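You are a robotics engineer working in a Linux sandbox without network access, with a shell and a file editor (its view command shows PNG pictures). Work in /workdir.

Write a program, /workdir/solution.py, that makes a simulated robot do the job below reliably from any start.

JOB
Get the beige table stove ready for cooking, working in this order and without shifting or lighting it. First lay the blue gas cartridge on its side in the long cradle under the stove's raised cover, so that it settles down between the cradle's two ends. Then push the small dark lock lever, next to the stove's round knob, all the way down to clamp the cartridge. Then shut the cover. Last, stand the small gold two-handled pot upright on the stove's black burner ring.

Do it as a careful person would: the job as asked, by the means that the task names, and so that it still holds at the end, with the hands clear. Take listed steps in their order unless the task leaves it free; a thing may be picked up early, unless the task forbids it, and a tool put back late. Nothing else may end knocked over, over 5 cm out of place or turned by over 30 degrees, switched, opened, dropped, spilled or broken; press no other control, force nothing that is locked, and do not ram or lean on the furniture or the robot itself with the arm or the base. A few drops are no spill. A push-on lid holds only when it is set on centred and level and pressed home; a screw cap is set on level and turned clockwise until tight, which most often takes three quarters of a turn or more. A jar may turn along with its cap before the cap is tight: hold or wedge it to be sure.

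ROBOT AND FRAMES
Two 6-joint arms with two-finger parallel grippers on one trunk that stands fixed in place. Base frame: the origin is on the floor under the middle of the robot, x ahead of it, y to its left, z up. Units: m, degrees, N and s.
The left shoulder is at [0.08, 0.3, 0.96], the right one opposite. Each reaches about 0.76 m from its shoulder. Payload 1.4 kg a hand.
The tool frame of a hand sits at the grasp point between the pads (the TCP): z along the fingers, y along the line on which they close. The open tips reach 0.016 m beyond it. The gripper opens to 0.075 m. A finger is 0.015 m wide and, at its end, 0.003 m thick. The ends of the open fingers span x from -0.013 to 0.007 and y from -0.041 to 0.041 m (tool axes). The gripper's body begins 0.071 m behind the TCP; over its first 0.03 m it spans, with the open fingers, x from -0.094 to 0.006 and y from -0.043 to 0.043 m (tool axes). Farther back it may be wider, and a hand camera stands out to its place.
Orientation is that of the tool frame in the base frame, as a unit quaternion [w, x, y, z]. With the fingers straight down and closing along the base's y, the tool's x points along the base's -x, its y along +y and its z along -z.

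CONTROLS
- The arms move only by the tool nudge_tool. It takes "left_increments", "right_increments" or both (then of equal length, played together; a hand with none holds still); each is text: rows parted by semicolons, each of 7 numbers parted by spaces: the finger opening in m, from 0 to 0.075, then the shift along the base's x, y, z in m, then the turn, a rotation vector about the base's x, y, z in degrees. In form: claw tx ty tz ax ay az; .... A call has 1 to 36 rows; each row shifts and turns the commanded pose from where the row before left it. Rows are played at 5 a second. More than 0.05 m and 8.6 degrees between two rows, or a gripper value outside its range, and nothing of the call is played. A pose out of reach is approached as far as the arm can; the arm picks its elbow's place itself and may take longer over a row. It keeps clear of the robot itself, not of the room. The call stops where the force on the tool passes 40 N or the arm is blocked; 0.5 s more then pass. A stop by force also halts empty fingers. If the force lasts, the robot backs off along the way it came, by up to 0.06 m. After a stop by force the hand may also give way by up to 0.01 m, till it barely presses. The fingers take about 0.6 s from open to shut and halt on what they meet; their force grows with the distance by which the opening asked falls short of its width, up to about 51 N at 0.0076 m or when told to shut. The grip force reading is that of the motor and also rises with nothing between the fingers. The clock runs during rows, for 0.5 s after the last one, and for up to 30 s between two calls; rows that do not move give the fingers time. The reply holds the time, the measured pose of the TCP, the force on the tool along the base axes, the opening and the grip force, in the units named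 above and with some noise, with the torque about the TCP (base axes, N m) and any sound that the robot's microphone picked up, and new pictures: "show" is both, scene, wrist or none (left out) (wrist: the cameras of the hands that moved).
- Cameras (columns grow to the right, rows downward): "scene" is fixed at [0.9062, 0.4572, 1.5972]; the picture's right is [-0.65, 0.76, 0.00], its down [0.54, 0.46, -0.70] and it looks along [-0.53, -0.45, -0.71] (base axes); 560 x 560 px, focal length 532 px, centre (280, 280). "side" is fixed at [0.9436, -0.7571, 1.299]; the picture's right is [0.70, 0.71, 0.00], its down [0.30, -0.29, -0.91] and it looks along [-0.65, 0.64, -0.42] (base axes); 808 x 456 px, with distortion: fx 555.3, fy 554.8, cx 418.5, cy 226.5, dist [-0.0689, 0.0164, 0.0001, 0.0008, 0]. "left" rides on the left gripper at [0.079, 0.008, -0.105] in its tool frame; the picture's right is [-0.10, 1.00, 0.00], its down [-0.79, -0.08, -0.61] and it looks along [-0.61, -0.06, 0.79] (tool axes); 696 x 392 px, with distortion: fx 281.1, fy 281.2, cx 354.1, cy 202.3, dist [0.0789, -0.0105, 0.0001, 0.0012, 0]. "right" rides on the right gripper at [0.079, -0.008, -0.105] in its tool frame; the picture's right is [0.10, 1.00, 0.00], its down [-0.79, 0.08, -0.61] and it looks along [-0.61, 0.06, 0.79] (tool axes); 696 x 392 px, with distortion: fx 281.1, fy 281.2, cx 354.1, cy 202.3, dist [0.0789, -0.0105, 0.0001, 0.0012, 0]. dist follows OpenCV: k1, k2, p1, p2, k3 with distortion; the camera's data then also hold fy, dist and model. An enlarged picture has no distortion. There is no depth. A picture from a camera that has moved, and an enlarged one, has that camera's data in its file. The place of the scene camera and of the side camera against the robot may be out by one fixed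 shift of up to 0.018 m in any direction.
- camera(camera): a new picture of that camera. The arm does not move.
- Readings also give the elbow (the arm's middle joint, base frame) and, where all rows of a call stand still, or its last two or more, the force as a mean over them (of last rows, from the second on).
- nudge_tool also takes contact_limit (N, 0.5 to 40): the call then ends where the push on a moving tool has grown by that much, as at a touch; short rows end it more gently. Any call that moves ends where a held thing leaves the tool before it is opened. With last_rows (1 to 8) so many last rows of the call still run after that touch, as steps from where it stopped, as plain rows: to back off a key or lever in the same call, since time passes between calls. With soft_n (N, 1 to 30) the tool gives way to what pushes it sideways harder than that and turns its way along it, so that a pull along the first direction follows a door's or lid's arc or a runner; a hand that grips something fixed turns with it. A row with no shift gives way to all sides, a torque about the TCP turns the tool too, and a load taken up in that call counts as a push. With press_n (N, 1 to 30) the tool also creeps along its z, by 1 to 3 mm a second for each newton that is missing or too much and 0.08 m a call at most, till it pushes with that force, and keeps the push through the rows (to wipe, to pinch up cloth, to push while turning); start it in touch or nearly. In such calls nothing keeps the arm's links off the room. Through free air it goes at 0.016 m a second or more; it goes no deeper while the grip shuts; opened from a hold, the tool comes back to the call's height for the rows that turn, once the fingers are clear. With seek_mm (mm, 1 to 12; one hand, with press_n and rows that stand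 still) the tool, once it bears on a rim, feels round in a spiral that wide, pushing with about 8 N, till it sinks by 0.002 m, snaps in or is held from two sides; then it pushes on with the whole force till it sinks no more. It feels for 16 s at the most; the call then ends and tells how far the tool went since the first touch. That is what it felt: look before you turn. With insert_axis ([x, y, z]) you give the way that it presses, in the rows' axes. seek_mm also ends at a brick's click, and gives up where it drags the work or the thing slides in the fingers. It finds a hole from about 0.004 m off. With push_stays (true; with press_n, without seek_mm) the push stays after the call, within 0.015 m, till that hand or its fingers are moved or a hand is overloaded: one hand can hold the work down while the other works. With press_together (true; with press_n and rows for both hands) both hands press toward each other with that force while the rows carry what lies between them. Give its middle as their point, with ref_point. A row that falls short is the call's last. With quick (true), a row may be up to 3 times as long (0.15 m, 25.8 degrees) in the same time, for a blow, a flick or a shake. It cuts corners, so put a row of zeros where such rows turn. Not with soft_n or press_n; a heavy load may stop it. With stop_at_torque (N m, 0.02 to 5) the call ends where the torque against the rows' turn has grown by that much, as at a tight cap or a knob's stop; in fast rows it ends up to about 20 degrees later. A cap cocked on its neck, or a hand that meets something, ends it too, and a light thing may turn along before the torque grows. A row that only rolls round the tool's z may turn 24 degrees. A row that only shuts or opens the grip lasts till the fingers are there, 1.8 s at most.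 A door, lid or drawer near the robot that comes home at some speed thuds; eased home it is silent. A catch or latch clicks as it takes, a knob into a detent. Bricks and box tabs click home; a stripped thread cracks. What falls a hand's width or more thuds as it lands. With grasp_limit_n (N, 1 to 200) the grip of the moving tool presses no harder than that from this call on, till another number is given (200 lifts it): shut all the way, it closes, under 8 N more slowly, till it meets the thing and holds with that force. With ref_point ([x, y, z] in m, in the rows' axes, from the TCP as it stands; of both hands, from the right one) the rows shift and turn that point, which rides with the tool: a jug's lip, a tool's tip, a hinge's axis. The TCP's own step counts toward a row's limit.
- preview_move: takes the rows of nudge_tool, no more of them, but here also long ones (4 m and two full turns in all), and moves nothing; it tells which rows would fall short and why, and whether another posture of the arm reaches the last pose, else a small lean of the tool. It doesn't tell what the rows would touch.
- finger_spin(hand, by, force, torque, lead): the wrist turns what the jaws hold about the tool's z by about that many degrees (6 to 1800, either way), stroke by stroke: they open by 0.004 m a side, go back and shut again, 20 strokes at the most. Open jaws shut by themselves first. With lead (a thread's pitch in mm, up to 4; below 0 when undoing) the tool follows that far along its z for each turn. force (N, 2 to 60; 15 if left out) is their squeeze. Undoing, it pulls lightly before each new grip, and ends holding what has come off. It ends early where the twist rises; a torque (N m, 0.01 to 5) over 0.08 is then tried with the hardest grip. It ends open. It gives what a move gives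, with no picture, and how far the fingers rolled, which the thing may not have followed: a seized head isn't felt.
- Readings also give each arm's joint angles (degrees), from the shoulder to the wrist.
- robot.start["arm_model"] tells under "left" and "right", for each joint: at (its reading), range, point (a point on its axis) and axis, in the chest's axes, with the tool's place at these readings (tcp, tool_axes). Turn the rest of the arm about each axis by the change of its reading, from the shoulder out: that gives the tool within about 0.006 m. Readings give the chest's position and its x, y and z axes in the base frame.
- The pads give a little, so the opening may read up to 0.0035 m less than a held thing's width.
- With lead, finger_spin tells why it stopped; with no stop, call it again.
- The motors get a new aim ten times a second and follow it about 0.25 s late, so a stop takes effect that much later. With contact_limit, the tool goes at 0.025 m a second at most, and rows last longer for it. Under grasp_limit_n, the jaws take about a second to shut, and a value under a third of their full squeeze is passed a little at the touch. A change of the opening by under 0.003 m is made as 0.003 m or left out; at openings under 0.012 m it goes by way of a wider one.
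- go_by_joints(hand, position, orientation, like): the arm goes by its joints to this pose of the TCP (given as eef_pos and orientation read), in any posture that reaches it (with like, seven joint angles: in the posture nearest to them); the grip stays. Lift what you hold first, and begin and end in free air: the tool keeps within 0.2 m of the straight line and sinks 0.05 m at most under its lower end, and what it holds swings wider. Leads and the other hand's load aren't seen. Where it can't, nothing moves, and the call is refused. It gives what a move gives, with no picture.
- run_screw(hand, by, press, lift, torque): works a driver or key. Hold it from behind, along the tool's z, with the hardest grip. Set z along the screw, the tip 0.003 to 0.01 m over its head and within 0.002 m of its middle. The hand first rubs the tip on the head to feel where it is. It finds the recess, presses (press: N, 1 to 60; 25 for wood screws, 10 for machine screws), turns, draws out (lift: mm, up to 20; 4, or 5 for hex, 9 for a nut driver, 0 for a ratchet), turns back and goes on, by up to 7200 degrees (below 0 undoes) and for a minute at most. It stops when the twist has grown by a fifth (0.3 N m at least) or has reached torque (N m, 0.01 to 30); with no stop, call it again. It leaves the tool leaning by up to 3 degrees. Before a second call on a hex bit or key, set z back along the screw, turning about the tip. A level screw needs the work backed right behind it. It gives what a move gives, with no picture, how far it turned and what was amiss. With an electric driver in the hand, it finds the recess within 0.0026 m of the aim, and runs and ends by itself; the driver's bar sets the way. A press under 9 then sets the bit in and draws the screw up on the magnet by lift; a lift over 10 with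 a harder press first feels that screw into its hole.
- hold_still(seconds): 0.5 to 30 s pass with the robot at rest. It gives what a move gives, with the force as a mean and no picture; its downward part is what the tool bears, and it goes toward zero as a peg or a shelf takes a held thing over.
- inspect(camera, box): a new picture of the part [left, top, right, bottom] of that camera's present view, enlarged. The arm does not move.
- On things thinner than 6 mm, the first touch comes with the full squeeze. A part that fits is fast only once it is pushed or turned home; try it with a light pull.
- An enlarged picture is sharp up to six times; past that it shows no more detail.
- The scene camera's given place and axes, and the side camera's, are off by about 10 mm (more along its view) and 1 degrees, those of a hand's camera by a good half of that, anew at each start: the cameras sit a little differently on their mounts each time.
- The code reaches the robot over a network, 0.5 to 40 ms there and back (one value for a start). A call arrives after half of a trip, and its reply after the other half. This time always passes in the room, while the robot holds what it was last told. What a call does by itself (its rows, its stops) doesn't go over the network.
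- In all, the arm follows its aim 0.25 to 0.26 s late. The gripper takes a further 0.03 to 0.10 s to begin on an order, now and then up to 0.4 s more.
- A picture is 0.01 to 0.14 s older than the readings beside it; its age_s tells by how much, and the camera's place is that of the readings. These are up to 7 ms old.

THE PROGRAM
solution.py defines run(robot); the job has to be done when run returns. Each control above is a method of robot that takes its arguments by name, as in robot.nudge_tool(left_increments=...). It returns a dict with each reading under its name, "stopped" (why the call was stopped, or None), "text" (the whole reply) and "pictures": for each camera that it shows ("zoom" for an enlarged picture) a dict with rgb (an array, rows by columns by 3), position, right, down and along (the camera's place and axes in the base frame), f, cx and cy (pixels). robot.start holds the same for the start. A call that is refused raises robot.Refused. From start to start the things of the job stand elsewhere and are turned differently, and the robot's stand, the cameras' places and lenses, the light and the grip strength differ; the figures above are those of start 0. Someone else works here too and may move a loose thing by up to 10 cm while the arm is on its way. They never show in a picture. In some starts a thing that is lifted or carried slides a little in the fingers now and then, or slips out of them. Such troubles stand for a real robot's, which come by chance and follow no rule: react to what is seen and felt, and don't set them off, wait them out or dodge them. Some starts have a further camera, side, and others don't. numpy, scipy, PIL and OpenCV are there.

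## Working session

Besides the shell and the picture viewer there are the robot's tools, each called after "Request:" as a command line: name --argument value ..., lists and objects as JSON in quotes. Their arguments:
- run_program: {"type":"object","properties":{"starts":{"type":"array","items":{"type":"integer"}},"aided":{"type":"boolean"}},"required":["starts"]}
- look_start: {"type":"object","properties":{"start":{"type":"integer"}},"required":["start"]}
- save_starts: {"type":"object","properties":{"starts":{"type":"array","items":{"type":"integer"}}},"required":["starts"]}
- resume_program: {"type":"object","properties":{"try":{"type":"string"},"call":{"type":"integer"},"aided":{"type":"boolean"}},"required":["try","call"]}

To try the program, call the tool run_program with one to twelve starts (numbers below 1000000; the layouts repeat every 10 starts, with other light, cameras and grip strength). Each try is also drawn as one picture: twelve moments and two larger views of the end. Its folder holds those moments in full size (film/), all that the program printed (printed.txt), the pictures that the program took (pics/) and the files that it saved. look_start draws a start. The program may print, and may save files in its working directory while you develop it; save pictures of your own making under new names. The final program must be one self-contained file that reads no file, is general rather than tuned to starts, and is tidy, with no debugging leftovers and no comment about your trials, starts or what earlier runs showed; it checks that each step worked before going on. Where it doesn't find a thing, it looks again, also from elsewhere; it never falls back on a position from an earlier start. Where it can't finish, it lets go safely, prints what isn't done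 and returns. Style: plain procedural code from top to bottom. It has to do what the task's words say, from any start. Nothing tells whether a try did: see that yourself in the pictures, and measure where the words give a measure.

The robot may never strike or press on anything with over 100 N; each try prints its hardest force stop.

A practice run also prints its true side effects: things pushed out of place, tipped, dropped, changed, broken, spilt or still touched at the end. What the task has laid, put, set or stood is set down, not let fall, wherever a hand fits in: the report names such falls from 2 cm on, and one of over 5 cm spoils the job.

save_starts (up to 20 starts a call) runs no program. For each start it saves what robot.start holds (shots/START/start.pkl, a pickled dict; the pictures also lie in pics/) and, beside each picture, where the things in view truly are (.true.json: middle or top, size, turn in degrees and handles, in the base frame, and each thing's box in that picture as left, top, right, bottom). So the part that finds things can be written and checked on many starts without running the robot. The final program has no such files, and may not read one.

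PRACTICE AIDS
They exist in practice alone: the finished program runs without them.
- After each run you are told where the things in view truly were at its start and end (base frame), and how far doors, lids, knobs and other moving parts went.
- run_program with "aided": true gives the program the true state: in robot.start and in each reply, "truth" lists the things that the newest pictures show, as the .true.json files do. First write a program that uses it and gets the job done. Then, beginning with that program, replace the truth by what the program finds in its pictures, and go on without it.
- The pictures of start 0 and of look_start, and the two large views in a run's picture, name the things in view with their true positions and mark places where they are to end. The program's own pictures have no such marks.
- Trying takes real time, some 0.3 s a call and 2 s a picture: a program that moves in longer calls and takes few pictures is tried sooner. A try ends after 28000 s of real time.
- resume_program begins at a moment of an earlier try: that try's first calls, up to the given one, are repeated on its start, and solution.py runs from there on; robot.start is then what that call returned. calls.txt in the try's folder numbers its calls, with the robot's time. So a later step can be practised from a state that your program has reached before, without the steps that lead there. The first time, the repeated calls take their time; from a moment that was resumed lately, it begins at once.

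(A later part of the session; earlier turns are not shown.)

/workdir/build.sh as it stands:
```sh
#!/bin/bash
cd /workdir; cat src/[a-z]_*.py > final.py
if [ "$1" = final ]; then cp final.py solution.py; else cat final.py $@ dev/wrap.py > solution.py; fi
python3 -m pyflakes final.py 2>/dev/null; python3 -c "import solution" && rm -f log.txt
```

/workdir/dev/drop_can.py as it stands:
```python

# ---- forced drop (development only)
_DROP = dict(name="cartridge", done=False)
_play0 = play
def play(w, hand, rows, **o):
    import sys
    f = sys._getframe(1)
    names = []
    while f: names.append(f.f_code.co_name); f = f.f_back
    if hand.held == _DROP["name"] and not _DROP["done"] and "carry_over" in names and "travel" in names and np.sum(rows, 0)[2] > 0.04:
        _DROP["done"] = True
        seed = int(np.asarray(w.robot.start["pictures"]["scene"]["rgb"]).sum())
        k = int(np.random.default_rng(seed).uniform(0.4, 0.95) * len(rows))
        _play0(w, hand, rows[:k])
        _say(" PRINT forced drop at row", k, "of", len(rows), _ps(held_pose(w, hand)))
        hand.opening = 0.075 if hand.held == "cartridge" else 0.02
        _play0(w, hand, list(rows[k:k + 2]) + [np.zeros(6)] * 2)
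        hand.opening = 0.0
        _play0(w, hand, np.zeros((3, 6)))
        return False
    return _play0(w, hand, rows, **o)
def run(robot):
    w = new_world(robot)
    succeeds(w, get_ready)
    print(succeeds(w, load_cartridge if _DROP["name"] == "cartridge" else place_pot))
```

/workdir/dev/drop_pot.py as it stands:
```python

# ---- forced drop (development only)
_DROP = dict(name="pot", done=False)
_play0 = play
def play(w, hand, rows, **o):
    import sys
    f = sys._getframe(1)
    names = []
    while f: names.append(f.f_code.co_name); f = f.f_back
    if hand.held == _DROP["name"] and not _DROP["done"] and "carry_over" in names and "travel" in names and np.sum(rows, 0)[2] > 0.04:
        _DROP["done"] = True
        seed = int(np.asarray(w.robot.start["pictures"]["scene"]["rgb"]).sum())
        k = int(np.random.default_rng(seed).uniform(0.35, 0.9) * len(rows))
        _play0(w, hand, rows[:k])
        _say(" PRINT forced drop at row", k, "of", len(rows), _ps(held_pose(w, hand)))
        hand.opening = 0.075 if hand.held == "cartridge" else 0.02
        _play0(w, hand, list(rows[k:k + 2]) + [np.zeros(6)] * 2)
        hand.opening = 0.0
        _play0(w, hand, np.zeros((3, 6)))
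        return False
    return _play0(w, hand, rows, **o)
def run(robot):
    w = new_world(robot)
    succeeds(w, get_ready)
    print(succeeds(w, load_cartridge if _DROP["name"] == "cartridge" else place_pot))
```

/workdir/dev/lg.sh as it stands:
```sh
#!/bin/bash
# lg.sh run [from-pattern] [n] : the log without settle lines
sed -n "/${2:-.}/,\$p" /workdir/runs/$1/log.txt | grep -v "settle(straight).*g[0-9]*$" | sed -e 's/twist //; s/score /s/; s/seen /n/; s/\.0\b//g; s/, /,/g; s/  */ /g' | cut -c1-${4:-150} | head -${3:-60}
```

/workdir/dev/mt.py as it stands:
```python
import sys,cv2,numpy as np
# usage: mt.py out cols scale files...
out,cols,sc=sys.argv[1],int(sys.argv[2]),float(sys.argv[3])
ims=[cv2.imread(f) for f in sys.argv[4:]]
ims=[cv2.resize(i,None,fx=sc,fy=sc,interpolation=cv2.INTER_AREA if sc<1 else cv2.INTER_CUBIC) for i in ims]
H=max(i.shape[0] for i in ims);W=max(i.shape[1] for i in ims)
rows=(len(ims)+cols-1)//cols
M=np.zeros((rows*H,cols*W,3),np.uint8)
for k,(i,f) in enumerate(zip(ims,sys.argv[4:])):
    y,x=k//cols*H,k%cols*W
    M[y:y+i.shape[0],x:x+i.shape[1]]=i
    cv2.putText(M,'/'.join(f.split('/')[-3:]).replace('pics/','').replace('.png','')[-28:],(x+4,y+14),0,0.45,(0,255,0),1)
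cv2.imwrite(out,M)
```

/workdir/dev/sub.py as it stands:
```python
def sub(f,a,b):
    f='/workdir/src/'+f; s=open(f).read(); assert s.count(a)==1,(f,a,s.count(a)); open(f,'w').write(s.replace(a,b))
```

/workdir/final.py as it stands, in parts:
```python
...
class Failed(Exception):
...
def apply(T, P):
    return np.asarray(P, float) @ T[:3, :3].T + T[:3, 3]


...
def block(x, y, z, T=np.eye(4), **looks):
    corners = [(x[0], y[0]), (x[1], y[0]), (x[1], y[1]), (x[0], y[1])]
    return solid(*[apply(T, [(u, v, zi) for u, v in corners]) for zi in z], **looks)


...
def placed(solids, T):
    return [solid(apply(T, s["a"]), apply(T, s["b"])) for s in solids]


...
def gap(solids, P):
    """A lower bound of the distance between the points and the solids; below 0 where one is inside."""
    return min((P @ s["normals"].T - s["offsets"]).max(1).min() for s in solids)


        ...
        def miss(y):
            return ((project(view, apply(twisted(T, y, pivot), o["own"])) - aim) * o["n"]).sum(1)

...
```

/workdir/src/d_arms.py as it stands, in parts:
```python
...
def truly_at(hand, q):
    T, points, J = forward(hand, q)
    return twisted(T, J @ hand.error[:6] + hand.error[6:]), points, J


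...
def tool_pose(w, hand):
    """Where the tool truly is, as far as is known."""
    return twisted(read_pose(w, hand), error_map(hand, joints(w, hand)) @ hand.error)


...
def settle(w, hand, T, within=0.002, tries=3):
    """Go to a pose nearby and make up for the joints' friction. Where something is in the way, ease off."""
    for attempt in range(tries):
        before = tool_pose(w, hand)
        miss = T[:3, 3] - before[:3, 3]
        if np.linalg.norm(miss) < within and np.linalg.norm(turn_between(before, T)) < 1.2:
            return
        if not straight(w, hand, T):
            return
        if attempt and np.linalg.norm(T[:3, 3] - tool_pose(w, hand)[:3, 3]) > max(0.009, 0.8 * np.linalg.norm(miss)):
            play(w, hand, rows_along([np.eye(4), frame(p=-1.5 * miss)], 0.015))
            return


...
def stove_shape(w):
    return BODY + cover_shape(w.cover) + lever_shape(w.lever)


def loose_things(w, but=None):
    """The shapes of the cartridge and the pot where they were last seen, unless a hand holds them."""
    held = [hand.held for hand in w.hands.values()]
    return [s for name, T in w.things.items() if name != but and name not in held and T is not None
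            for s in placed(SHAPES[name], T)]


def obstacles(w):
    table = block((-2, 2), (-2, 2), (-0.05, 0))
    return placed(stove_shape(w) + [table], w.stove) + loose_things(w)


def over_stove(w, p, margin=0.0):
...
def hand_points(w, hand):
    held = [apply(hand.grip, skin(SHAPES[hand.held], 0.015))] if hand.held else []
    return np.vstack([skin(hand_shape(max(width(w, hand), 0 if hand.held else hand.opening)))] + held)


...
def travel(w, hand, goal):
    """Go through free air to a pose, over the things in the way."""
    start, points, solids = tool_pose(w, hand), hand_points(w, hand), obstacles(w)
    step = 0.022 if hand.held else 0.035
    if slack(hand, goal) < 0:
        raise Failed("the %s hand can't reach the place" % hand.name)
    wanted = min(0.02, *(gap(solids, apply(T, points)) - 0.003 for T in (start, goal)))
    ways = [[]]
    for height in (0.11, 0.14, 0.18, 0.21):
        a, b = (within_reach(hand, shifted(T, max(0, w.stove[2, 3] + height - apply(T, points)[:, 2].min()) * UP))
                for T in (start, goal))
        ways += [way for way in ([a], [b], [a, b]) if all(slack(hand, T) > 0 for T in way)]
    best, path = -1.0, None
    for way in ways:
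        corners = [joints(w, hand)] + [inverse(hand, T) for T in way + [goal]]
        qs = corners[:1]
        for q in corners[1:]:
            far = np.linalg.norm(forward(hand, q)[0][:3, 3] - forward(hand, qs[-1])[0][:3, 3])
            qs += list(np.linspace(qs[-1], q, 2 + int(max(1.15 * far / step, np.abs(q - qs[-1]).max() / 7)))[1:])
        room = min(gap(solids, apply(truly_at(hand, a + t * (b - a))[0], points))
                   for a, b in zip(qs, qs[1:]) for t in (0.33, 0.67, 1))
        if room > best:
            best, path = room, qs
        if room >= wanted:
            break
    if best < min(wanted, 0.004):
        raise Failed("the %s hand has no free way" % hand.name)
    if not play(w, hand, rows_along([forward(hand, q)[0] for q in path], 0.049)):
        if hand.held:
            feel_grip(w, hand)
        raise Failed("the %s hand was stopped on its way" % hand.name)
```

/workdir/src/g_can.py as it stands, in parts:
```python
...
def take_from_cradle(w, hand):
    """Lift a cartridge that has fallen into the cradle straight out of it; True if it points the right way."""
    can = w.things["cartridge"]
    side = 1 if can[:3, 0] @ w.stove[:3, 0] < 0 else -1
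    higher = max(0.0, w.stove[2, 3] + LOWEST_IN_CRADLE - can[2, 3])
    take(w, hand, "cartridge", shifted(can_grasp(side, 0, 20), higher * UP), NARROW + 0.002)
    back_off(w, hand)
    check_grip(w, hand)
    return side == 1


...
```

```bash
cd /workdir && for r in 11 1 41 31; do echo "== $r"; dev/lg.sh 019_start$r "forced drop" 200 120 | grep -E "PRINT|sure 1|= (take|between|plan)|take\(set_grip|let_go|take_from" | head -12; done
```

```text
== 11
 PRINT forced drop at row 24 of 26 [21.9,-114.5,159.3] h-179.3 p-0.1
 PRINT Trouble: the cartridge slipped out of the fingers.
 #18 search s0.69 merit 1.13 sure 1 n241 [22.6,-116.1,48.4] h-179.4 p-0.2
 #19 search s0.71 merit 1.16 sure 1 n240 [15.5,-124.2,62.5] h179.8 p-1.1
 #20 search s0.58 merit 1.03 sure 1 n201 [25.5,-137,85.8] h6.4 p-9.3
 = between_walls True
 t127.8 r take(set_grip) n3 d[0,0,0] -> [22.1,-115.6,58.1] h-179.1 p-20.6 F[-6.9,-6.1,19.9] w0.0651 g57
 = take True
 t150.6 r let_go(set_grip) n3 d[0,0,0] -> [16.6,-116.8,62.8] h-179.6 p-20.9 F[-2.4,-0.3,-1.4] w0.0680 g0
 PRINT True
== 1
 PRINT forced drop at row 22 of 26 [18.6,-116.6,202.7] h-179.2 p-1
 PRINT Trouble: the cartridge slipped out of the fingers.
 #18 search s0.71 merit 1.12 sure 1 n217 [17.1,-119.7,55.6] h-179.7 p-0.6
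 #19 search s0.67 merit 1.10 sure 1 n196 [13.9,-122.4,60.4] h-179 p0.1
 #20 search s0.60 merit 1.03 sure 1 n184 [28.5,-136.2,83.1] h7.2 p-8.7
 #21 search s0.65 merit 1.05 sure 1 n170 [-86.4,-160.9,139.6] h178.7 p-2.6
 = between_walls True
 t129.2 r take(set_grip) n3 d[0,0,0] -> [18.5,-114.7,61.9] h-178.6 p-20 F[-4,-3.5,7.1] w0.0648 g58
 = take True
 t151.3 r let_go(set_grip) n3 d[0,0,0] -> [16.8,-115.3,63.6] h180 p-20.9 F[2,2.4,0.1] w0.0674 g1
 PRINT True
== 41
 PRINT forced drop at row 12 of 26 [23.8,-283.6,219.5] h-178.7 p0.1
 PRINT Trouble: the cartridge slipped out of the fingers.
 #18 search s0.62 merit 1.09 sure 1 n246 [23.4,-283.6,33.8] h-179.4 p0.4
 = between_walls False
 = plan_can_grasp [ 1 0 24 -20]
 t104.3 r take(set_grip) n3 d[0,0,0] -> [21.3,-285.5,35.1] h172.2 p-22.5 F[0.7,-1.2,2.2] w0.0654 g58
 = take True
 t137.2 r let_go(set_grip) n3 d[0,0,0] -> [13.1,-116.8,60.1] h180 p-24.1 F[-1.8,-1.3,-1.8] w0.0673 g0
 PRINT True
== 31
 PRINT forced drop at row 12 of 26 [25.9,-282.4,221.7] h-178.8 p-0.4
 PRINT Trouble: the cartridge slipped out of the fingers.
 #18 search s0.69 merit 1.14 sure 1 n245 [26.4,-276.9,34.1] h-180 p0.5
 = between_walls False
 = plan_can_grasp None
 = plan_can_grasp [ 1 0 0 -27]
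 t115.6 r take(set_grip) n3 d[0,0,0] -> [25.9,-276.2,35.6] h-179.2 p-0 F[0.8,0.2,1.4] w0.0649 g58
 = take True
 t129.3 r let_go(set_grip) n3 d[0,0,0] -> [-12.9,-354.5,36.3] h-179.5 p-0.3 F[-1.4,-0.8,-0.6] w0.0751 g0
 = between_walls False
 = plan_can_grasp [ 1 0 20 0]
 t147.1 r take(set_grip) n3 d[0,0,0] -> [-11.6,-354.1,35.6] h179.7 p-20 F[-1,-0.3,2.3] w0.0649 g58
```

```bash
cd /workdir && for r in 21 42; do echo "== $r"; dev/lg.sh 019_start$r "forced drop" 200 125 | grep -vE "look|band|follow s|check_grip|park|back_off|= between|follow True" | head -32; done
```

```text
== 21
 PRINT forced drop at row 15 of 26 [29.5,-229.6,219.6] h-179 p0.2
 t79.3 r carry_over(travel) n26 d[9.6,234.2,62] -> [30.3,-191.6,228.9] h-179.4 p-21.5 F[-4.6,-1.7,-1.8] w0.0000 g43
 PRINT Trouble: the cartridge slipped out of the fingers.
 t87 r inspect_table(travel) n2 d[13.5,40.1,7.4] -> [-157.4,-350.3,266.4] h179.7 p-21.4 F[-2.6,-0.8,-3.4] w0.0749 g0
 #18 search None
 t95 r inspect_stove(travel) n6 d[49.7,162.6,2.3] -> [-110.1,-190.8,273.2] h-148.9 p-22.3 F[-3,-4.5,-5] w0.0749 g0
 #20 search s0.47 merit 0.67 sure 0 n69 [6.2,56.1,73.8] h-30.3 p3.7
 #21 search None
 #22 search s0.55 merit 0.76 sure 0 n90 [-14.6,83.2,83.2] h39.7 p-15.6
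 #23 search None
 t115 r inspect_stove(travel) n10 d[59.2,134.1,-2.4] -> [-48.7,-59.9,272.3] h-104.7 p-28.7 F[-5.9,-4.3,-5.1] w0.0749 g0
 #25 search None
 #26 search None
 #27 search None
 #28 search s0.39 merit 0.81 sure 0 n161 [-64.1,4.4,128.4] h78.1 p-30.9
 t134.7 r inspect_stove(travel) n9 d[-83.8,32.6,-0.7] -> [-130.7,-20.8,264.8] h-155.4 p-21.9 F[2,1.5,0.1] w0.0749 g0
 #30 search None
 #31 search s0.39 merit 0.76 sure 0 n106 [9.7,102.5,76.4] h9.1 p-8.2
 #32 search None
 #33 search s0.39 merit 0.76 sure 0 n231 [-40,-4.4,124.8] h-43.9 p-26.7
 #34 room_view s0.71 n1428 odd 0.6 [-5.6,-1.7,2.5] [0.1,-0.3,-0] -> 
 #35 search s0.51 merit 0.70 sure 0 n129 [176.2,-418.1,35.4] h-90.2 p0
 t163.2 r inspect_table(travel) n6 d[157.2,-4.5,6] -> [-12.9,-394.1,270.8] h172.5 p-21.9 F[-6.4,0.2,-5.8] w0.0749 g0
 #37 search None
 #38 room_view s0.63 n565 odd 0.7 [0.8,8.1,4.9] [-0.2,-0,0.1] -> 
 #39 search None
 t176.8 r inspect_table(travel) n5 d[-132,45.7,-5.1] -> [-137.3,-350.4,270.1] h179.5 p-16.5 F[2.5,-1.5,2.7] w0.0749 g0
 #41 search s0.62 merit 0.68 sure 0 n118 [226.1,-425.3,18.6] h-92.3 p0.2
 t185.1 r inspect_table(travel) n8 d[125.5,-163.2,1.6] -> [-18.2,-512.9,267.8] h-157.4 p-27.2 F[-6.8,4.6,-5.6] w0.0749 g0
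 #43 search s0.37 merit 0.64 sure 0 n241 [227.2,-472.9,16.4] h-64.5 p0.2
 t194.6 r inspect_table(travel) n14 d[52,196.2,-0.2] -> [37.5,-319.9,269.7] h138 p-28.1 F[-7.1,-2.2,-4.2] w0.0749 g0
 #45 search None
== 42
 PRINT forced drop at row 14 of 26 [22.7,-247.4,211.4] h-179.6 p2.2
 t164.7 r carry_over(travel) n26 d[9.5,239.4,56.1] -> [29.5,-210.1,223] h-180 p-20.6 F[-2.6,-1.4,-0.7] w0.0000 g41
 PRINT Trouble: the cartridge slipped out of the fingers.
 t172.2 r inspect_table(travel) n2 d[32,-1.8,4.9] -> [-155.3,-321.7,267.4] h170.2 p-21.9 F[-3,2.2,-3.6] w0.0749 g0
 #38 search None
 t180.6 r inspect_stove(travel) n6 d[34.7,158,4.4] -> [-114.8,-170.6,271.9] h-157.8 p-22.6 F[0.7,-0.5,-0.1] w0.0749 g0
 #40 search None
 #41 search None
 #42 search s0.50 merit 0.69 sure 0 n112 [-6.7,60.3,100.5] h-7.4 p-2.4
 #43 search s0.36 merit 0.78 sure 0 n206 [-93.9,4.2,147.6] h179.5 p-0.2
 t200.9 r inspect_stove(travel) n10 d[1.2,124.1,-2] -> [-109.7,-50.1,269.4] h-111.1 p-22.3 F[-7,-5.6,-6.6] w0.0749 g0
 #45 search None
 #46 search s0.41 merit 0.78 sure 0 n155 [-55.6,106.7,81.7] h-171.3 p6.6
 #47 search None
 #48 search s0.39 merit 0.77 sure 0 n222 [-8.1,33.6,140.7] h4.9 p-4
 t218.7 r inspect_stove(travel) n9 d[-79.2,97.2,2.6] -> [-191.5,47.8,271.4] h-154.6 p-27.6 F[0,-2.2,-1.3] w0.0749 g0
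 #50 search None
 #51 search None
 #52 search s0.46 merit 0.84 sure 0 n127 [2,100.7,86.1] h12.9 p-25.9
 #53 search s0.37 merit 0.77 sure 0 n243 [-73.5,9.8,138.5] h-56.8 p-14.6
 #54 room_view s0.69 n1445 odd 1.3 [11.6,1.8,-9.1] [-0.1,0.9,0] -> 
 #55 search s0.67 merit 0.88 sure 0 n110 [178.7,-422.8,33.3] h-89.7 p0
 t248 r inspect_table(travel) n7 d[177.1,-58.6,10.7] -> [0,-378.2,269.1] h165.7 p-22.7 F[-10.1,2.5,-6.5] w0.0749 g0
 #57 search None
 #58 room_view s0.66 n1185 odd 2.8 [11,25.3,-28.5] [0.1,0.5,-0.6] -> 
 #59 search s0.37 merit 0.71 sure 0 n187 [241.4,-371.8,11.8] h-60.7 p0
 t260.5 r inspect_table(travel) n2 d[31.3,18.1,-5.8] -> [34.5,-359.8,271.9] h169 p-22.2 F[-5.4,-0.8,-3] w0.0749 g0
 #61 search s0.41 merit 0.65 sure 0 n227 [235.1,-421.2,27.9] h85.9 p-0.3
 t267.9 r inspect_table(travel) n7 d[-28.1,-129.1,-0.4] -> [7.4,-487.8,266.3] h-162.9 p-26.9 F[-1.9,2.1,-1.7] w0.0749 g0
 #63 search None
 t276 r inspect_table(travel) n9 d[-188.5,169.8,4.9] -> [-179.5,-317.4,272.2] h170.3 p-22.1 F[3.3,-0.4,3.5] w0.0749 g0
 #65 search s0.41 merit 0.84 sure 0 n249 [274,-399,45.3] h137.4 p-0.2
```

```bash
cd /workdir && for r in 21 42; do echo "== $r"; dev/lg.sh 019_start$r "forced drop" 400 125 | grep -vE "look|band|follow s|check_grip|park|back_off|= between|follow True" | tail -n +33 | grep -vE "search None|inspect_|sure 0|room_view" | head -14; done; rm -f v.png; python3 dev/mt.py v.png 3 0.7 runs/019_start21/d0{18,35,41}_* runs/019_start42/d0{38,55,57}_*
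```

```text
== 21
 #47 search s0.45 merit 0.92 sure 1 n138 [98.6,-780.5,28.9] h-9.8 p-0.1
 = plan_can_grasp None
 = plan_can_grasp [ -1 0 38 -10]
 t212.2 r take(travel) n16 d[304.3,-309.6,-166.5] -> [92.8,-758.1,106.2] h178.1 p-36.9 F[-5.6,6.1,0.3] w0.0749 g0
 = follow False
 PRINT Trouble: the cartridge has moved.
 #51 search s0.66 merit 1.13 sure 1 n238 [56.5,-804.7,34.2] h-169.4 p0.5
 = plan_can_grasp [ 1 0 20 20]
 t231.3 r take(travel) n9 d[102.4,-131.3,-170.2] -> [53.8,-782,105.2] h-162.3 p-18.4 F[-0.7,2.6,1.4] w0.0749 g0
 t245.9 r take(set_grip) n3 d[0,0,0] -> [55.9,-808.3,42.3] h-162.5 p-18.7 F[0.3,-1,1.6] w0.0647 g58
 = take True
 t247.4 r take_can(straight) n5 d[-1.4,6.8,43.8] -> [46.1,-794.3,63.7] h-163.7 p-17.3 F[-7.4,7,-3.2] w0.0647 g58
 t255 r carry_over(travel) n24 d[-46.5,444.3,-0.6] -> [-1.3,-360.3,68.1] h-179.6 p-19 F[5.8,-0.4,-0.9] w0.0647 g57
 t263.5 r carry_over(travel) n26 d[14.3,244.6,62.6] -> [15.5,-114.8,130.3] h-179.2 p-20.4 F[3.3,3.5,-1.6] w0.0647 g58
== 42
 #71 search s0.71 merit 1.16 sure 1 n242 [33.3,-741.3,38.9] h-178.7 p0.3
 = plan_can_grasp [1.0e+00 1.2e-02 2.4e+01 2.0e+01]
 t308.2 r take(travel) n10 d[213.7,-36.4,-168.7] -> [29.9,-718.1,104.1] h-170.2 p-23.1 F[-11,9.5,-1.3] w0.0749 g0
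 t324.6 r take(set_grip) n3 d[0,0,0] -> [14.3,-736.6,39.4] h-170.3 p-21.5 F[0.7,0.1,-0.8] w0.0650 g56
 = take True
 t326.1 r take_can(straight) n5 d[-0.2,6.8,43.8] -> [2.6,-721.2,60.5] h-171.8 p-19.2 F[-5.4,3.8,-4.5] w0.0650 g56
 t332.9 r carry_over(travel) n20 d[-21.7,374.4,-0] -> [-18.8,-359,77.2] h-179.3 p-22.2 F[8.8,-0.6,-4.1] w0.0650 g56
 t342.4 r carry_over(travel) n26 d[10.6,246.5,50.3] -> [-3.2,-119.4,129.8] h-179.3 p-23.5 F[7,3.6,-1.1] w0.0650 g55
 t358.7 r let_go(set_grip) n3 d[0,0,0] -> [-1.5,-117.3,62.4] h-179.9 p-27 F[0.6,0.6,-1.1] w0.0690 g0
 t362.9 r check_cradle(travel) n4 d[-95.6,0.9,65.2] -> [-90.4,-118.9,210.6] h179.9 p-21.1 F[0.9,0.9,0.9] w0.0749 g0
 #89 lies_in_cradle s0.74 n232 odd 1 [-2.5,-1.3,3.5] [-0,1.1,-0.1] -> [10.5,-118.5,52.5] h179.9 p1.1
 #90 lies_in_cradle s0.68 n215 odd 2.7 [17.9,-1.2,5.1] [-0,1.9,0] -> [30.9,-118.6,54.1] h0 p-1.9
 #91 lies_in_cradle s0.57 n239 odd 2.5 [-4.5,-4.3,-0.5] [0.5,-6.2,1.6] -> [-5.5,-121.5,70.9] h-178.4 p7.8
 #92 lies_in_cradle s0.69 n235 odd 2.6 [-9.8,-1.6,-6.2] [-0,5.8,-0.2] -> [12.2,-118.7,57.2] h179.8 p-3.2
```

View /workdir/v.png

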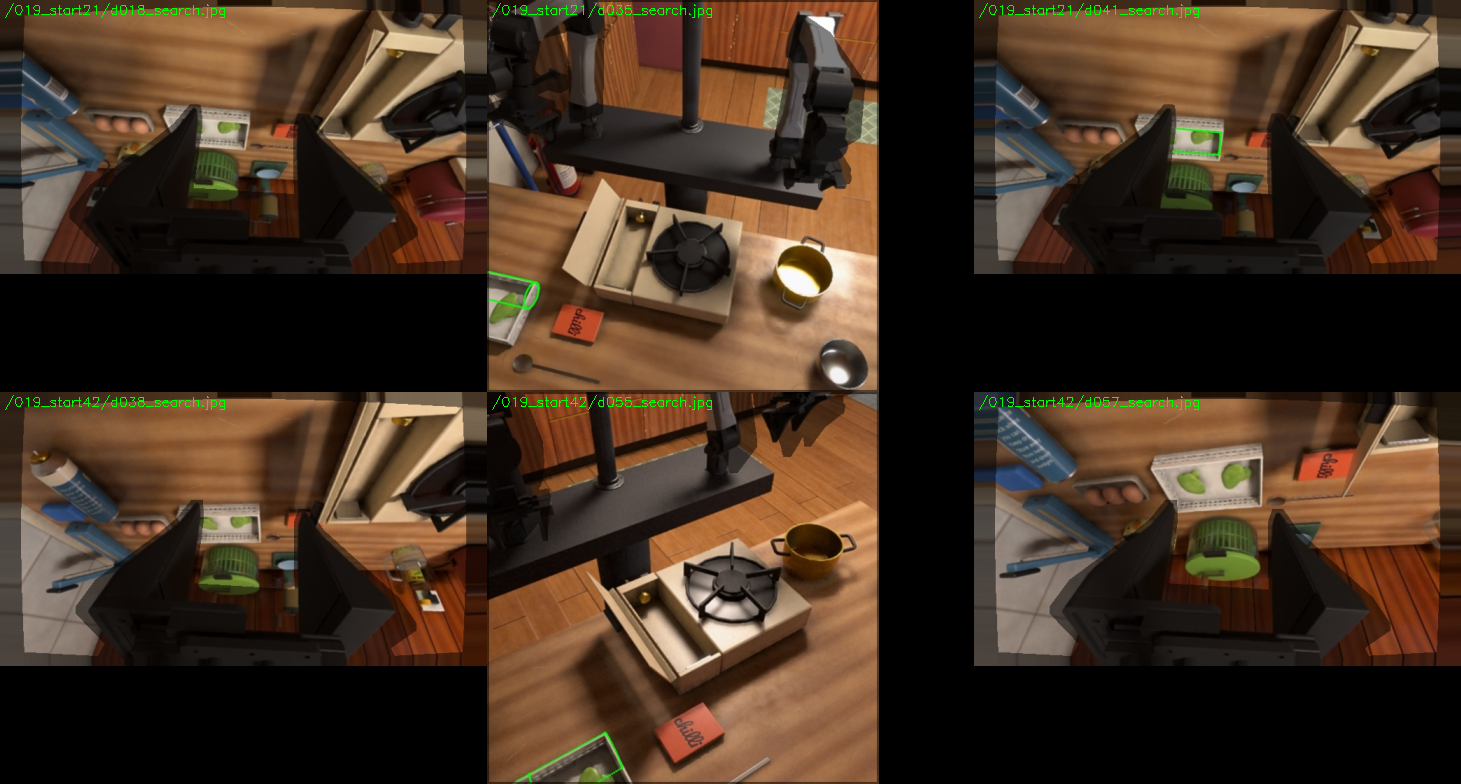

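```bash
cd /workdir && python3 - <<'E'
exec(open('dev/sub.py').read())
sub('d_arms.py','''def obstacles(w):
    table = block((-2, 2), (-2, 2), (-0.05, 0))
    return placed(stove_shape(w) + [table], w.stove) + loose_things(w)
''','''def obstacles(w):
    """The known things, and the space over the table behind the stove's back edge, where others may stand."""
    table, behind = block((-2, 2), (-2, 2), (-0.05, 0)), block((0.15, 2), (-2, 2), (-0.05, 0.065))
    return placed(stove_shape(w) + [table], w.stove) + loose_things(w), placed([behind], w.stove)
''')
sub('d_arms.py','''    start, points, solids = tool_pose(w, hand), hand_points(w, hand), obstacles(w)
''','''    start, points, groups = tool_pose(w, hand), hand_points(w, hand), obstacles(w)
''')
sub('d_arms.py','''    wanted = min(0.02, *(gap(solids, apply(T, points)) - 0.003 for T in (start, goal)))
    ways = [[]]
''','''    wanted = np.array([min(0.02, *(gap(solids, apply(T, points)) - 0.003 for T in (start, goal))) for solids in groups])
    ways = [[]]
''')
sub('d_arms.py','''    best, path = -1.0, None
''','''    best, path = -np.inf, None
''')
sub('d_arms.py','''        room = min(gap(solids, apply(truly_at(hand, a + t * (b - a))[0], points))
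                   for a, b in zip(qs, qs[1:]) for t in (0.33, 0.67, 1))
        if room > best:
            best, path = room, qs
        if room >= wanted:
            break
    if best < min(wanted, 0.004):
''','''        swept = np.vstack([apply(truly_at(hand, a + t * (b - a))[0], points)
                           for a, b in zip(qs, qs[1:]) for t in (0.33, 0.67, 1)])
        room = np.array([gap(solids, swept) for solids in groups])
        spare = (room - wanted).min()
        if spare > best and room[0] >= min(wanted[0], 0.004):
            best, path = spare, qs
        if spare >= 0:
            break
    if path is None:
''')
sub('g_can.py','''    return side == 1
''','''    return side == 1 and False
''')
E
sed -i 's/0.4, 0.95/0.85, 0.95/' dev/drop_can.py; cat >> dev/drop_can.py <<'E'
E
./build.sh dev/drop_can.py
```

```text
(no output)
```

Request:
run_program --starts '[11]' --aided true

```text
start 11: the program ran to its end; ended at 278 s after 140 calls; force stops 0; side effects: cartridge was dropped, not set down; gas cartridge was let fall 7 cm into its place; picture: runs/020_start11/film.png
truly, at the start (base frame, m): gas cartridge middle [0.452, -0.247, 0.813], turned -101.0 degrees; cartridge bay top [0.433, -0.065, 0.796], turned -90.0 degrees; cartridge lock lever middle [0.275, -0.034, 0.834], slid to 0.0 (shut 0.0, open 0.028); cartridge cover middle [0.422, -0.153, 0.891], turned to 115.0 degrees (shut 0.0, open 115.0); small pot middle [0.396, 0.389, 0.818], turned -15.0 degrees; table stove ring top [0.422, 0.1, 0.895], turned -90.0 degrees; table stove middle [0.422, 0.052, 0.837], turned -90.0 degrees; table stove gas inlet middle [0.326, -0.065, 0.829], slid to -0.0 (shut 0.0, open 0.009); lettuce leaf middle [0.64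, -0.33, 0.79], turned -10.0 degrees; table stove knob middle [0.278, -0.08, 0.822], turned to 0.0 degrees (shut 0.0, open 150.0); basket middle [0.64, -0.385, 0.8], turned -90.0 degrees; steel rice bowl middle [0.595, 0.485, 0.808], turned -90.0 degrees; cartridge clamp plate middle [0.544, -0.065, 0.825], slid to 0.0 (shut 0.0, open 0.028); lettuce leaf middle [0.641, -0.435, 0.787], turned -10.0 degrees; chilli pouch middle [0.63, -0.14, 0.79], turned 0.0 degrees; kelp pouch middle [0.63, -0.14, 0.783], turned 0.0 degrees
truly, at the end (base frame, m): gas cartridge middle [0.436, -0.065, 0.829], turned -90.0 degrees; cartridge lock lever middle [0.275, -0.034, 0.834], slid to 0.0 (shut 0.0, open 0.028); cartridge cover middle [0.422, -0.153, 0.891], turned to 115.0 degrees (shut 0.0, open 115.0); small pot middle [0.396, 0.389, 0.818], turned -15.0 degrees; table stove ring top [0.422, 0.1, 0.895], turned -90.0 degrees; table stove gas inlet middle [0.326, -0.065, 0.829], slid to -0.0 (shut 0.0, open 0.009); table stove knob middle [0.278, -0.08, 0.822], turned to 0.0 degrees (shut 0.0, open 150.0); table stove middle [0.422, 0.052, 0.837], turned -90.0 degrees; cartridge clamp plate middle [0.544, -0.065, 0.825], slid to 0.0 (shut 0.0, open 0.028); chilli pouch middle [0.63, -0.14, 0.79], turned 0.0 degrees; kelp pouch middle [0.63, -0.14, 0.783], turned 0.0 degrees; steel rice bowl middle [0.595, 0.485, 0.808], turned -90.0 degrees
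truly, parts that move: cartridge lock lever slides from 0 (shut) to 28 (open) mm: 0 at the start, 0 to 0 on the way, 0 at the end; cartridge cover turns from 0 (shut) to 115 (open) degrees: 115 at the start, 115 to 115 on the way, 115 at the end; table stove gas inlet slides from 0 (shut) to 9 (open) mm: -0 at the start, -0 to -0 on the way, -0 at the end; table stove knob turns from 0 (shut) to 150 (open) degrees: 0 at the start, 0 to 0 on the way, 0 at the end; cartridge clamp plate slides from 0 (shut) to 28 (open) mm: 0 at the start, 0 to 0 on the way, 0 at the end; floor fan vanes turns from 0 (shut) to 180 (open) degrees: 0 at the start, 0 to 0 on the way, 0 at the end
Trouble: the cartridge slipped out of the fingers.
Trouble: the cartridge slipped out of the fingers.
True
```

```bash
cd /workdir && sed -i 's/    return side == 1 and False/    return side == 1/' src/g_can.py; for f in runs/020_start11 runs/019_start42 runs/018_start47; do echo == $f; grep -E "^  t|PRINT" $f/log.txt | grep -B6 -A1 "held thing left" | sed -e 's/\.0\b//g; s/, /,/g; s/  */ /g' | grep -E "g[3-9][0-9]|STOP|--|PRINT" | cut -c1-130; done; dev/lg.sh 020_start11 "forced drop" 200 120 | grep -E "PRINT|sure 1|= (take|between|plan)|take\(set_grip|let_go|take_from" | head -22
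```

```text
== runs/020_start11
 t120.7 r take(set_grip) n3 d[0,0,0] -> [15.6,-114.8,57.5] h-178.8 p-20.6 F[-4.6,-7.1,19.2] w0.0649 g58
 t122.2 r back_off(straight) n5 d[0.2,0.1,40] -> [12.6,-115.9,59.6] h-178.8 p-19.9 F[-5.9,-6.7,2.4] w0.0649 g58
 t123.7 r back_off(straight) n5 d[3.3,1.3,72.8] -> [-6.4,-125.9,101] h-177.9 p-14.2 F[-0.7,-0.9,-7] w0.0645 g58
 t135.5 r set_down(travel) n28 d[-3.8,-230.2,-18.6] -> [2.4,-350.2,183.8] h-179.9 p-17.6 F[-0.6,-0.4,-0.3] w0.0000 g41 STOP stoppe
 PRINT Trouble: the cartridge slipped out of the fingers.
== runs/019_start42
 t110 r take(set_grip) n3 d[0,0,0] -> [-44.2,-404,34.4] h69.3 p-20 F[0.1,0.9,1.8] w0.0650 g56
 t112.3 r feel_grip(set_grip) n3 d[0,0,0] -> [-43.6,-403.7,80.7] h69.5 p-20.1 F[3.5,-0.7,8.4] w0.0256 g6 STOP stopped in row 2 (ri
 PRINT Trouble: the cartridge slipped out of the fingers.
== runs/018_start47
 t123.6 l take(set_grip) n3 d[0,0,0] -> [-73.7,357.2,60.9] h-113.4 p-27.3 F[2.4,0.1,0.7] w0.0036 g56
 t124.7 l place_pot(straight) n3 d[0.5,0,34.9] -> [-87.3,355.9,85.6] h-115.3 p-25.8 F[-0.9,0.9,-5.6] w0.0036 g56
 t129.8 l carry_over(travel) n9 d[67.7,-9.7,0.7] -> [-11,347.5,104.7] h-170 p-27.9 F[0.2,-0.6,0.2] w0.0000 g41 STOP stopped in row
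 PRINT Trouble: the pot slipped out of the fingers.
 PRINT forced drop at row 24 of 26 [17.2,-115.7,163.2] h-179.1 p-0.3
 PRINT Trouble: the cartridge slipped out of the fingers.
 #18 search s0.73 merit 1.14 sure 1 n239 [11.4,-124.1,61.4] h179 p-3.5
 #19 search s0.72 merit 1.16 sure 1 n224 [10.4,-124.9,63.1] h179.2 p-3
 #20 search s0.57 merit 0.99 sure 1 n214 [9.7,-139.6,90] h3.4 p-3
 #21 search s0.57 merit 0.99 sure 1 n214 [-15.4,-146.1,128.3] h8.5 p-12.2
 = between_walls True
 t120.7 r take(set_grip) n3 d[0,0,0] -> [15.6,-114.8,57.5] h-178.8 p-20.6 F[-4.6,-7.1,19.2] w0.0649 g58
 = take True
 PRINT Trouble: the cartridge slipped out of the fingers.
 #31 search s0.73 merit 1.18 sure 1 n173 [-65.5,-231.4,38.6] h-170.8 p0.7
 = between_walls False
 = plan_can_grasp None
 = plan_can_grasp None
 #35 search s0.72 merit 1.16 sure 1 n224 [-60.3,-256.8,37.5] h-170.6 p-0.1
 = between_walls False
 = plan_can_grasp None
 = plan_can_grasp [ 1. 0.04 38. -20. ]
 t207.4 r take(set_grip) n3 d[0,0,0] -> [-97.4,-258.8,34.3] h177 p-35.3 F[-2.1,0,-0.5] w0.0661 g58
 = take True
 t225.6 r let_go(set_grip) n3 d[0,0,0] -> [-46.5,-354.4,27.4] h-177.6 p-37.7 F[0.4,-1,3.2] w0.0750 g0
 = between_walls False
```

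```bash
cd /workdir && python3 - <<'E'
exec(open('dev/sub.py').read())
sub('d_arms.py','''        if attempt and np.linalg.norm(T[:3, 3] - tool_pose(w, hand)[:3, 3]) > max(0.009, 0.8 * np.linalg.norm(miss)):
''','''        stuck = attempt and np.linalg.norm(T[:3, 3] - tool_pose(w, hand)[:3, 3]) > max(0.009, 0.8 * np.linalg.norm(miss))
        if stuck or (miss[2] < 0 and w.now[hand.name + "_wrist_force"][2] > 13):
''')
E
sed -i 's/0.35, 0.9/0.8, 0.97/' dev/drop_pot.py; ./build.sh dev/drop_pot.py; grep -h "settle(straight)" runs/017_*/log.txt | sed -e 's/.*F\[//; s/\].*//' | awk -F, '{print int($3)}' | sort -n | uniq -c | tr '\n' ';'
```

```text
      1 -7;      5 -6;      5 -5;      8 -4;     34 -3;     35 -2;     71 -1;    179 0;    119 1;     84 2;     12 3;
```

Request:
run_program --starts '[40,41,42,44]' --aided true

```text
start 40: the program ran to its end; ended at 658 s after 235 calls; force stops 0; side effects: table pot tipped; picture: runs/021_start40/film.png
truly, at the start (base frame, m): gas cartridge middle [0.541, -0.336, 0.813], turned 86.0 degrees; cartridge bay top [0.533, -0.115, 0.796], turned -90.0 degrees; cartridge lock lever middle [0.375, -0.084, 0.834], slid to 0.0 (shut 0.0, open 0.028); cartridge cover middle [0.522, -0.203, 0.891], turned to 115.0 degrees (shut 0.0, open 115.0); small pot middle [0.465, 0.363, 0.818], turned -13.0 degrees; table stove ring top [0.522, 0.05, 0.895], turned -90.0 degrees; floor fan vanes middle [0.112, -0.736, 0.99], turned to 0.0 degrees (shut 0.0, open 180.0); table stove middle [0.522, 0.002, 0.837], turned -90.0 degrees; steel rice bowl middle [0.695, 0.435, 0.808], turned -90.0 degrees; rice measure middle [0.69, 0.57, 0.815], turned -90.0 degrees; table stove gas inlet middle [0.426, -0.115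, 0.829], slid to -0.0 (shut 0.0, open 0.009); table stove knob middle [0.378, -0.13, 0.822], turned to 0.0 degrees (shut 0.0, open 150.0); rice cooker cook key middle [0.797, 0.48, 0.842], slid to -0.0 (shut 0.0, open 0.002)
truly, at the end (base frame, m): gas cartridge middle [0.541, -0.336, 0.813], turned 86.0 degrees; cartridge bay top [0.533, -0.115, 0.796], turned -90.0 degrees; cartridge lock lever middle [0.375, -0.084, 0.834], slid to 0.0 (shut 0.0, open 0.028); cartridge cover middle [0.522, -0.203, 0.891], turned to 115.0 degrees (shut 0.0, open 115.0); small pot middle [0.371, 0.212, 0.852], turned -9.0 degrees; table stove ring top [0.522, 0.05, 0.895], turned -90.0 degrees; table stove middle [0.522, 0.002, 0.837], turned -90.0 degrees; table stove knob middle [0.378, -0.13, 0.822], turned to 0.0 degrees (shut 0.0, open 150.0); table stove gas inlet middle [0.426, -0.115, 0.829], slid to -0.0 (shut 0.0, open 0.009); cartridge clamp plate middle [0.644, -0.115, 0.825], slid to 0.0 (shut 0.0, open 0.028); steel rice bowl middle [0.695, 0.435, 0.808], turned -90.0 degrees; floor fan vanes middle [0.112, -0.736, 0.99], turned to 0.0 degrees (shut 0.0, open 180.0)
truly, parts that move: cartridge lock lever slides from 0 (shut) to 28 (open) mm: 0 at the start, 0 to 0 on the way, 0 at the end; cartridge cover turns from 0 (shut) to 115 (open) degrees: 115 at the start, 115 to 115 on the way, 115 at the end; floor fan vanes turns from 0 (shut) to 180 (open) degrees: 0 at the start, 0 to 0 on the way, 0 at the end; table stove gas inlet slides from 0 (shut) to 9 (open) mm: -0 at the start, -0 to -0 on the way, -0 at the end; table stove knob turns from 0 (shut) to 150 (open) degrees: 0 at the start, 0 to 0 on the way, 0 at the end; rice cooker cook key slides from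 0 (shut) to 2 (open) mm: -0 at the start, -0 to -0 on the way, -0 at the end; cartridge clamp plate slides from 0 (shut) to 28 (open) mm: 0 at the start, 0 to 0 on the way, 0 at the end
Trouble: the pot slipped out of the fingers.
Trouble: the pot has moved.
Trouble: the pot isn't to be seen.
Trouble: the pot isn't to be seen.
Trouble: the pot isn't to be seen.
Trouble: the pot isn't to be seen.
False

start 41: the program ran to its end; ended at 724 s after 234 calls; force stops 0; side effects: table pot tipped; table pot was dropped, not set down; small pot was let fall 4 cm into its place; picture: runs/021_start41/film.png
truly, at the start (base frame, m): gas cartridge middle [0.452, -0.247, 0.813], turned -101.0 degrees; cartridge bay top [0.433, -0.065, 0.796], turned -90.0 degrees; cartridge lock lever middle [0.275, -0.034, 0.834], slid to 0.0 (shut 0.0, open 0.028); cartridge cover middle [0.422, -0.153, 0.891], turned to 115.0 degrees (shut 0.0, open 115.0); small pot middle [0.396, 0.389, 0.818], turned -15.0 degrees; table stove ring top [0.422, 0.1, 0.895], turned -90.0 degrees; table stove middle [0.422, 0.052, 0.837], turned -90.0 degrees; table stove gas inlet middle [0.326, -0.065, 0.829], slid to -0.0 (shut 0.0, open 0.009); lettuce leaf middle [0.64, -0.33, 0.79], turned -10.0 degrees; table stove knob middle [0.278, -0.08, 0.822], turned to 0.0 degrees (shut 0.0, open 150.0); basket middle [0.64, -0.385, 0.8], turned -90.0 degrees; steel rice bowl middle [0.595, 0.485, 0.808], turned -90.0 degrees; cartridge clamp plate middle [0.544, -0.065, 0.825], slid to 0.0 (shut 0.0, open 0.028); lettuce leaf middle [0.641, -0.435, 0.787], turned -10.0 degrees; chilli pouch middle [0.63, -0.14, 0.79], turned 0.0 degrees; kelp pouch middle [0.63, -0.14,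 0.783], turned 0.0 degrees
truly, at the end (base frame, m): gas cartridge middle [0.452, -0.247, 0.813], turned -101.0 degrees; cartridge bay top [0.433, -0.065, 0.796], turned -90.0 degrees; cartridge lock lever middle [0.275, -0.034, 0.834], slid to 0.0 (shut 0.0, open 0.028); cartridge cover middle [0.422, -0.153, 0.891], turned to 115.0 degrees (shut 0.0, open 115.0); small pot middle [0.387, 0.263, 0.852], turned 2.0 degrees; table stove ring top [0.422, 0.1, 0.895], turned -90.0 degrees; table stove gas inlet middle [0.326, -0.065, 0.829], slid to -0.0 (shut 0.0, open 0.009); table stove knob middle [0.278, -0.08, 0.822], turned to 0.0 degrees (shut 0.0, open 150.0); cartridge clamp plate middle [0.544, -0.065, 0.825], slid to 0.0 (shut 0.0, open 0.028); table stove middle [0.422, 0.052, 0.837], turned -90.0 degrees; chilli pouch middle [0.63, -0.14, 0.79], turned 0.0 degrees; kelp pouch middle [0.63, -0.14, 0.783], turned 0.0 degrees; floor fan vanes middle [0.012, -0.686, 0.99], turned to 0.0 degrees (shut 0.0, open 180.0); lettuce leaf middle [0.64, -0.33, 0.79], turned -10.0 degrees
truly, parts that move: cartridge lock lever slides from 0 (shut) to 28 (open) mm: 0 at the start, 0 to 0 on the way, 0 at the end; cartridge cover turns from 0 (shut) to 115 (open) degrees: 115 at the start, 115 to 115 on the way, 115 at the end; table stove gas inlet slides from 0 (shut) to 9 (open) mm: -0 at the start, -0 to -0 on the way, -0 at the end; table stove knob turns from 0 (shut) to 150 (open) degrees: 0 at the start, 0 to 0 on the way, 0 at the end; cartridge clamp plate slides from 0 (shut) to 28 (open) mm: 0 at the start, 0 to 0 on the way, 0 at the end; floor fan vanes turns from 0 (shut) to 180 (open) degrees: 0 at the start, 0 to 0 on the way, 0 at the end; rice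 cooker cook key slides from 0 (shut) to 2 (open) mm: -0 at the start, -0 to -0 on the way, -0 at the end; rice cooker lid turns from 0 (shut) to 100 (open) degrees: -0 at the start, -0 to -0 on the way, -0 at the end
Trouble: the pot slipped out of the fingers.
Trouble: the pot isn't to be seen.
Trouble: the pot isn't to be seen.
Trouble: the pot isn't to be seen.
Trouble: the pot isn't to be seen.
False

start 42: the program ran to its end; ended at 125 s after 80 calls; force stops 0; side effects: none; picture: runs/021_start42/film.png
truly, at the start (base frame, m): gas cartridge middle [0.5, -0.33, 0.813], turned 125.0 degrees; cartridge bay top [0.483, -0.115, 0.796], turned -90.0 degrees; cartridge lock lever middle [0.325, -0.084, 0.834], slid to 0.0 (shut 0.0, open 0.028); cartridge cover middle [0.472, -0.203, 0.891], turned to 115.0 degrees (shut 0.0, open 115.0); small pot middle [0.449, 0.32, 0.818], turned -116.0 degrees; table stove ring top [0.472, 0.05, 0.895], turned -90.0 degrees; table stove middle [0.472, 0.002, 0.837], turned -90.0 degrees; steel rice bowl middle [0.645, 0.435, 0.808], turned -90.0 degrees; rice measure middle [0.64, 0.57, 0.815], turned -90.0 degrees; table stove gas inlet middle [0.376, -0.115, 0.829], slid to -0.0 (shut 0.0, open 0.009); lettuce leaf middle [0.691, -0.485, 0.787], turned -10.0 degrees; basket middle [0.69, -0.435, 0.8], turned -90.0 degrees; table stove knob middle [0.328, -0.13, 0.822], turned to 0.0 degrees (shut 0.0, open 150.0); lettuce leaf middle [0.69, -0.38, 0.79], turned -10.0 degrees
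truly, at the end (base frame, m): gas cartridge middle [0.5, -0.33, 0.813], turned 125.0 degrees; cartridge bay top [0.483, -0.115, 0.796], turned -90.0 degrees; cartridge lock lever middle [0.325, -0.084, 0.834], slid to 0.0 (shut 0.0, open 0.028); cartridge cover middle [0.472, -0.203, 0.891], turned to 115.0 degrees (shut 0.0, open 115.0); small pot middle [0.468, 0.053, 0.933], turned -141.0 degrees; table stove ring top [0.472, 0.05, 0.895], turned -90.0 degrees; table stove middle [0.472, 0.002, 0.837], turned -90.0 degrees; table stove gas inlet middle [0.376, -0.115, 0.829], slid to -0.0 (shut 0.0, open 0.009); table stove knob middle [0.328, -0.13, 0.822], turned to 0.0 degrees (shut 0.0, open 150.0); cartridge clamp plate middle [0.594, -0.115, 0.825], slid to 0.0 (shut 0.0, open 0.028)
truly, parts that move: cartridge lock lever slides from 0 (shut) to 28 (open) mm: 0 at the start, 0 to 0 on the way, 0 at the end; cartridge cover turns from 0 (shut) to 115 (open) degrees: 115 at the start, 115 to 115 on the way, 115 at the end; table stove gas inlet slides from 0 (shut) to 9 (open) mm: -0 at the start, -0 to -0 on the way, -0 at the end; table stove knob turns from 0 (shut) to 150 (open) degrees: 0 at the start, 0 to 0 on the way, 0 at the end; cartridge clamp plate slides from 0 (shut) to 28 (open) mm: 0 at the start, 0 to 0 on the way, 0 at the end; rice cooker cook key slides from 0 (shut) to 2 (open) mm: -0 at the start, -0 to -0 on the way, -0 at the end
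Trouble: the pot has moved.
Trouble: the pot slipped out of the fingers.
True

start 44: the program ran to its end; ended at 109 s after 76 calls; force stops 0; side effects: none; picture: runs/021_start44/film.png
truly, at the start (base frame, m): gas cartridge middle [0.559, -0.223, 0.813], turned 49.0 degrees; cartridge bay top [0.533, -0.065, 0.796], turned -90.0 degrees; cartridge lock lever middle [0.375, -0.034, 0.834], slid to 0.0 (shut 0.0, open 0.028); cartridge cover middle [0.522, -0.153, 0.891], turned to 115.0 degrees (shut 0.0, open 115.0); small pot middle [0.516, 0.417, 0.818], turned -3.0 degrees; table stove ring top [0.522, 0.1, 0.895], turned -90.0 degrees; table stove knob middle [0.378, -0.08, 0.822], turned to 0.0 degrees (shut 0.0, open 150.0); table stove gas inlet middle [0.426, -0.065, 0.829], slid to -0.0 (shut 0.0, open 0.009); table stove middle [0.522, 0.052, 0.837], turned -90.0 degrees; cartridge clamp plate middle [0.644, -0.065, 0.825], slid to 0.0 (shut 0.0, open 0.028); lettuce leaf middle [0.74, -0.33, 0.79], turned -10.0 degrees; steel rice bowl middle [0.695, 0.485, 0.808], turned -90.0 degrees; basket middle [0.74, -0.385, 0.8], turned -90.0 degrees; lettuce leaf middle [0.741, -0.435, 0.787], turned -10.0 degrees; chilli pouch middle [0.73, -0.14, 0.79], turned 0.0 degrees; kelp pouch middle [0.73, -0.14, 0.783], turned 0.0 degrees
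truly, at the end (base frame, m): gas cartridge middle [0.559, -0.223, 0.813], turned 49.0 degrees; cartridge bay top [0.533, -0.065, 0.796], turned -90.0 degrees; cartridge lock lever middle [0.375, -0.034, 0.834], slid to 0.0 (shut 0.0, open 0.028); cartridge cover middle [0.522, -0.153, 0.891], turned to 115.0 degrees (shut 0.0, open 115.0); small pot middle [0.518, 0.1, 0.933], turned 3.0 degrees; table stove ring top [0.522, 0.1, 0.895], turned -90.0 degrees; table stove middle [0.522, 0.052, 0.837], turned -90.0 degrees; table stove gas inlet middle [0.426, -0.065, 0.829], slid to -0.0 (shut 0.0, open 0.009); table stove knob middle [0.378, -0.08, 0.822], turned to 0.0 degrees (shut 0.0, open 150.0); cartridge clamp plate middle [0.644, -0.065, 0.825], slid to 0.0 (shut 0.0, open 0.028); floor fan vanes middle [0.112, -0.686, 0.99], turned to 0.0 degrees (shut 0.0, open 180.0)
truly, parts that move: cartridge lock lever slides from 0 (shut) to 28 (open) mm: 0 at the start, 0 to 0 on the way, 0 at the end; cartridge cover turns from 0 (shut) to 115 (open) degrees: 115 at the start, 115 to 115 on the way, 115 at the end; table stove knob turns from 0 (shut) to 150 (open) degrees: 0 at the start, 0 to 0 on the way, 0 at the end; table stove gas inlet slides from 0 (shut) to 9 (open) mm: -0 at the start, -0 to -0 on the way, -0 at the end; cartridge clamp plate slides from 0 (shut) to 28 (open) mm: 0 at the start, 0 to 0 on the way, 0 at the end; floor fan vanes turns from 0 (shut) to 180 (open) degrees: 0 at the start, 0 to 0 on the way, 0 at the end; rice cooker cook key slides from 0 (shut) to 2 (open) mm: -0 at the start, -0 to -0 on the way, -0 at the end; rice cooker lid turns from 0 (shut) to 100 (open) degrees: -0 at the start, -0 to -0 on the way, -0 at the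 end
Trouble: the pot slipped out of the fingers.
True
```

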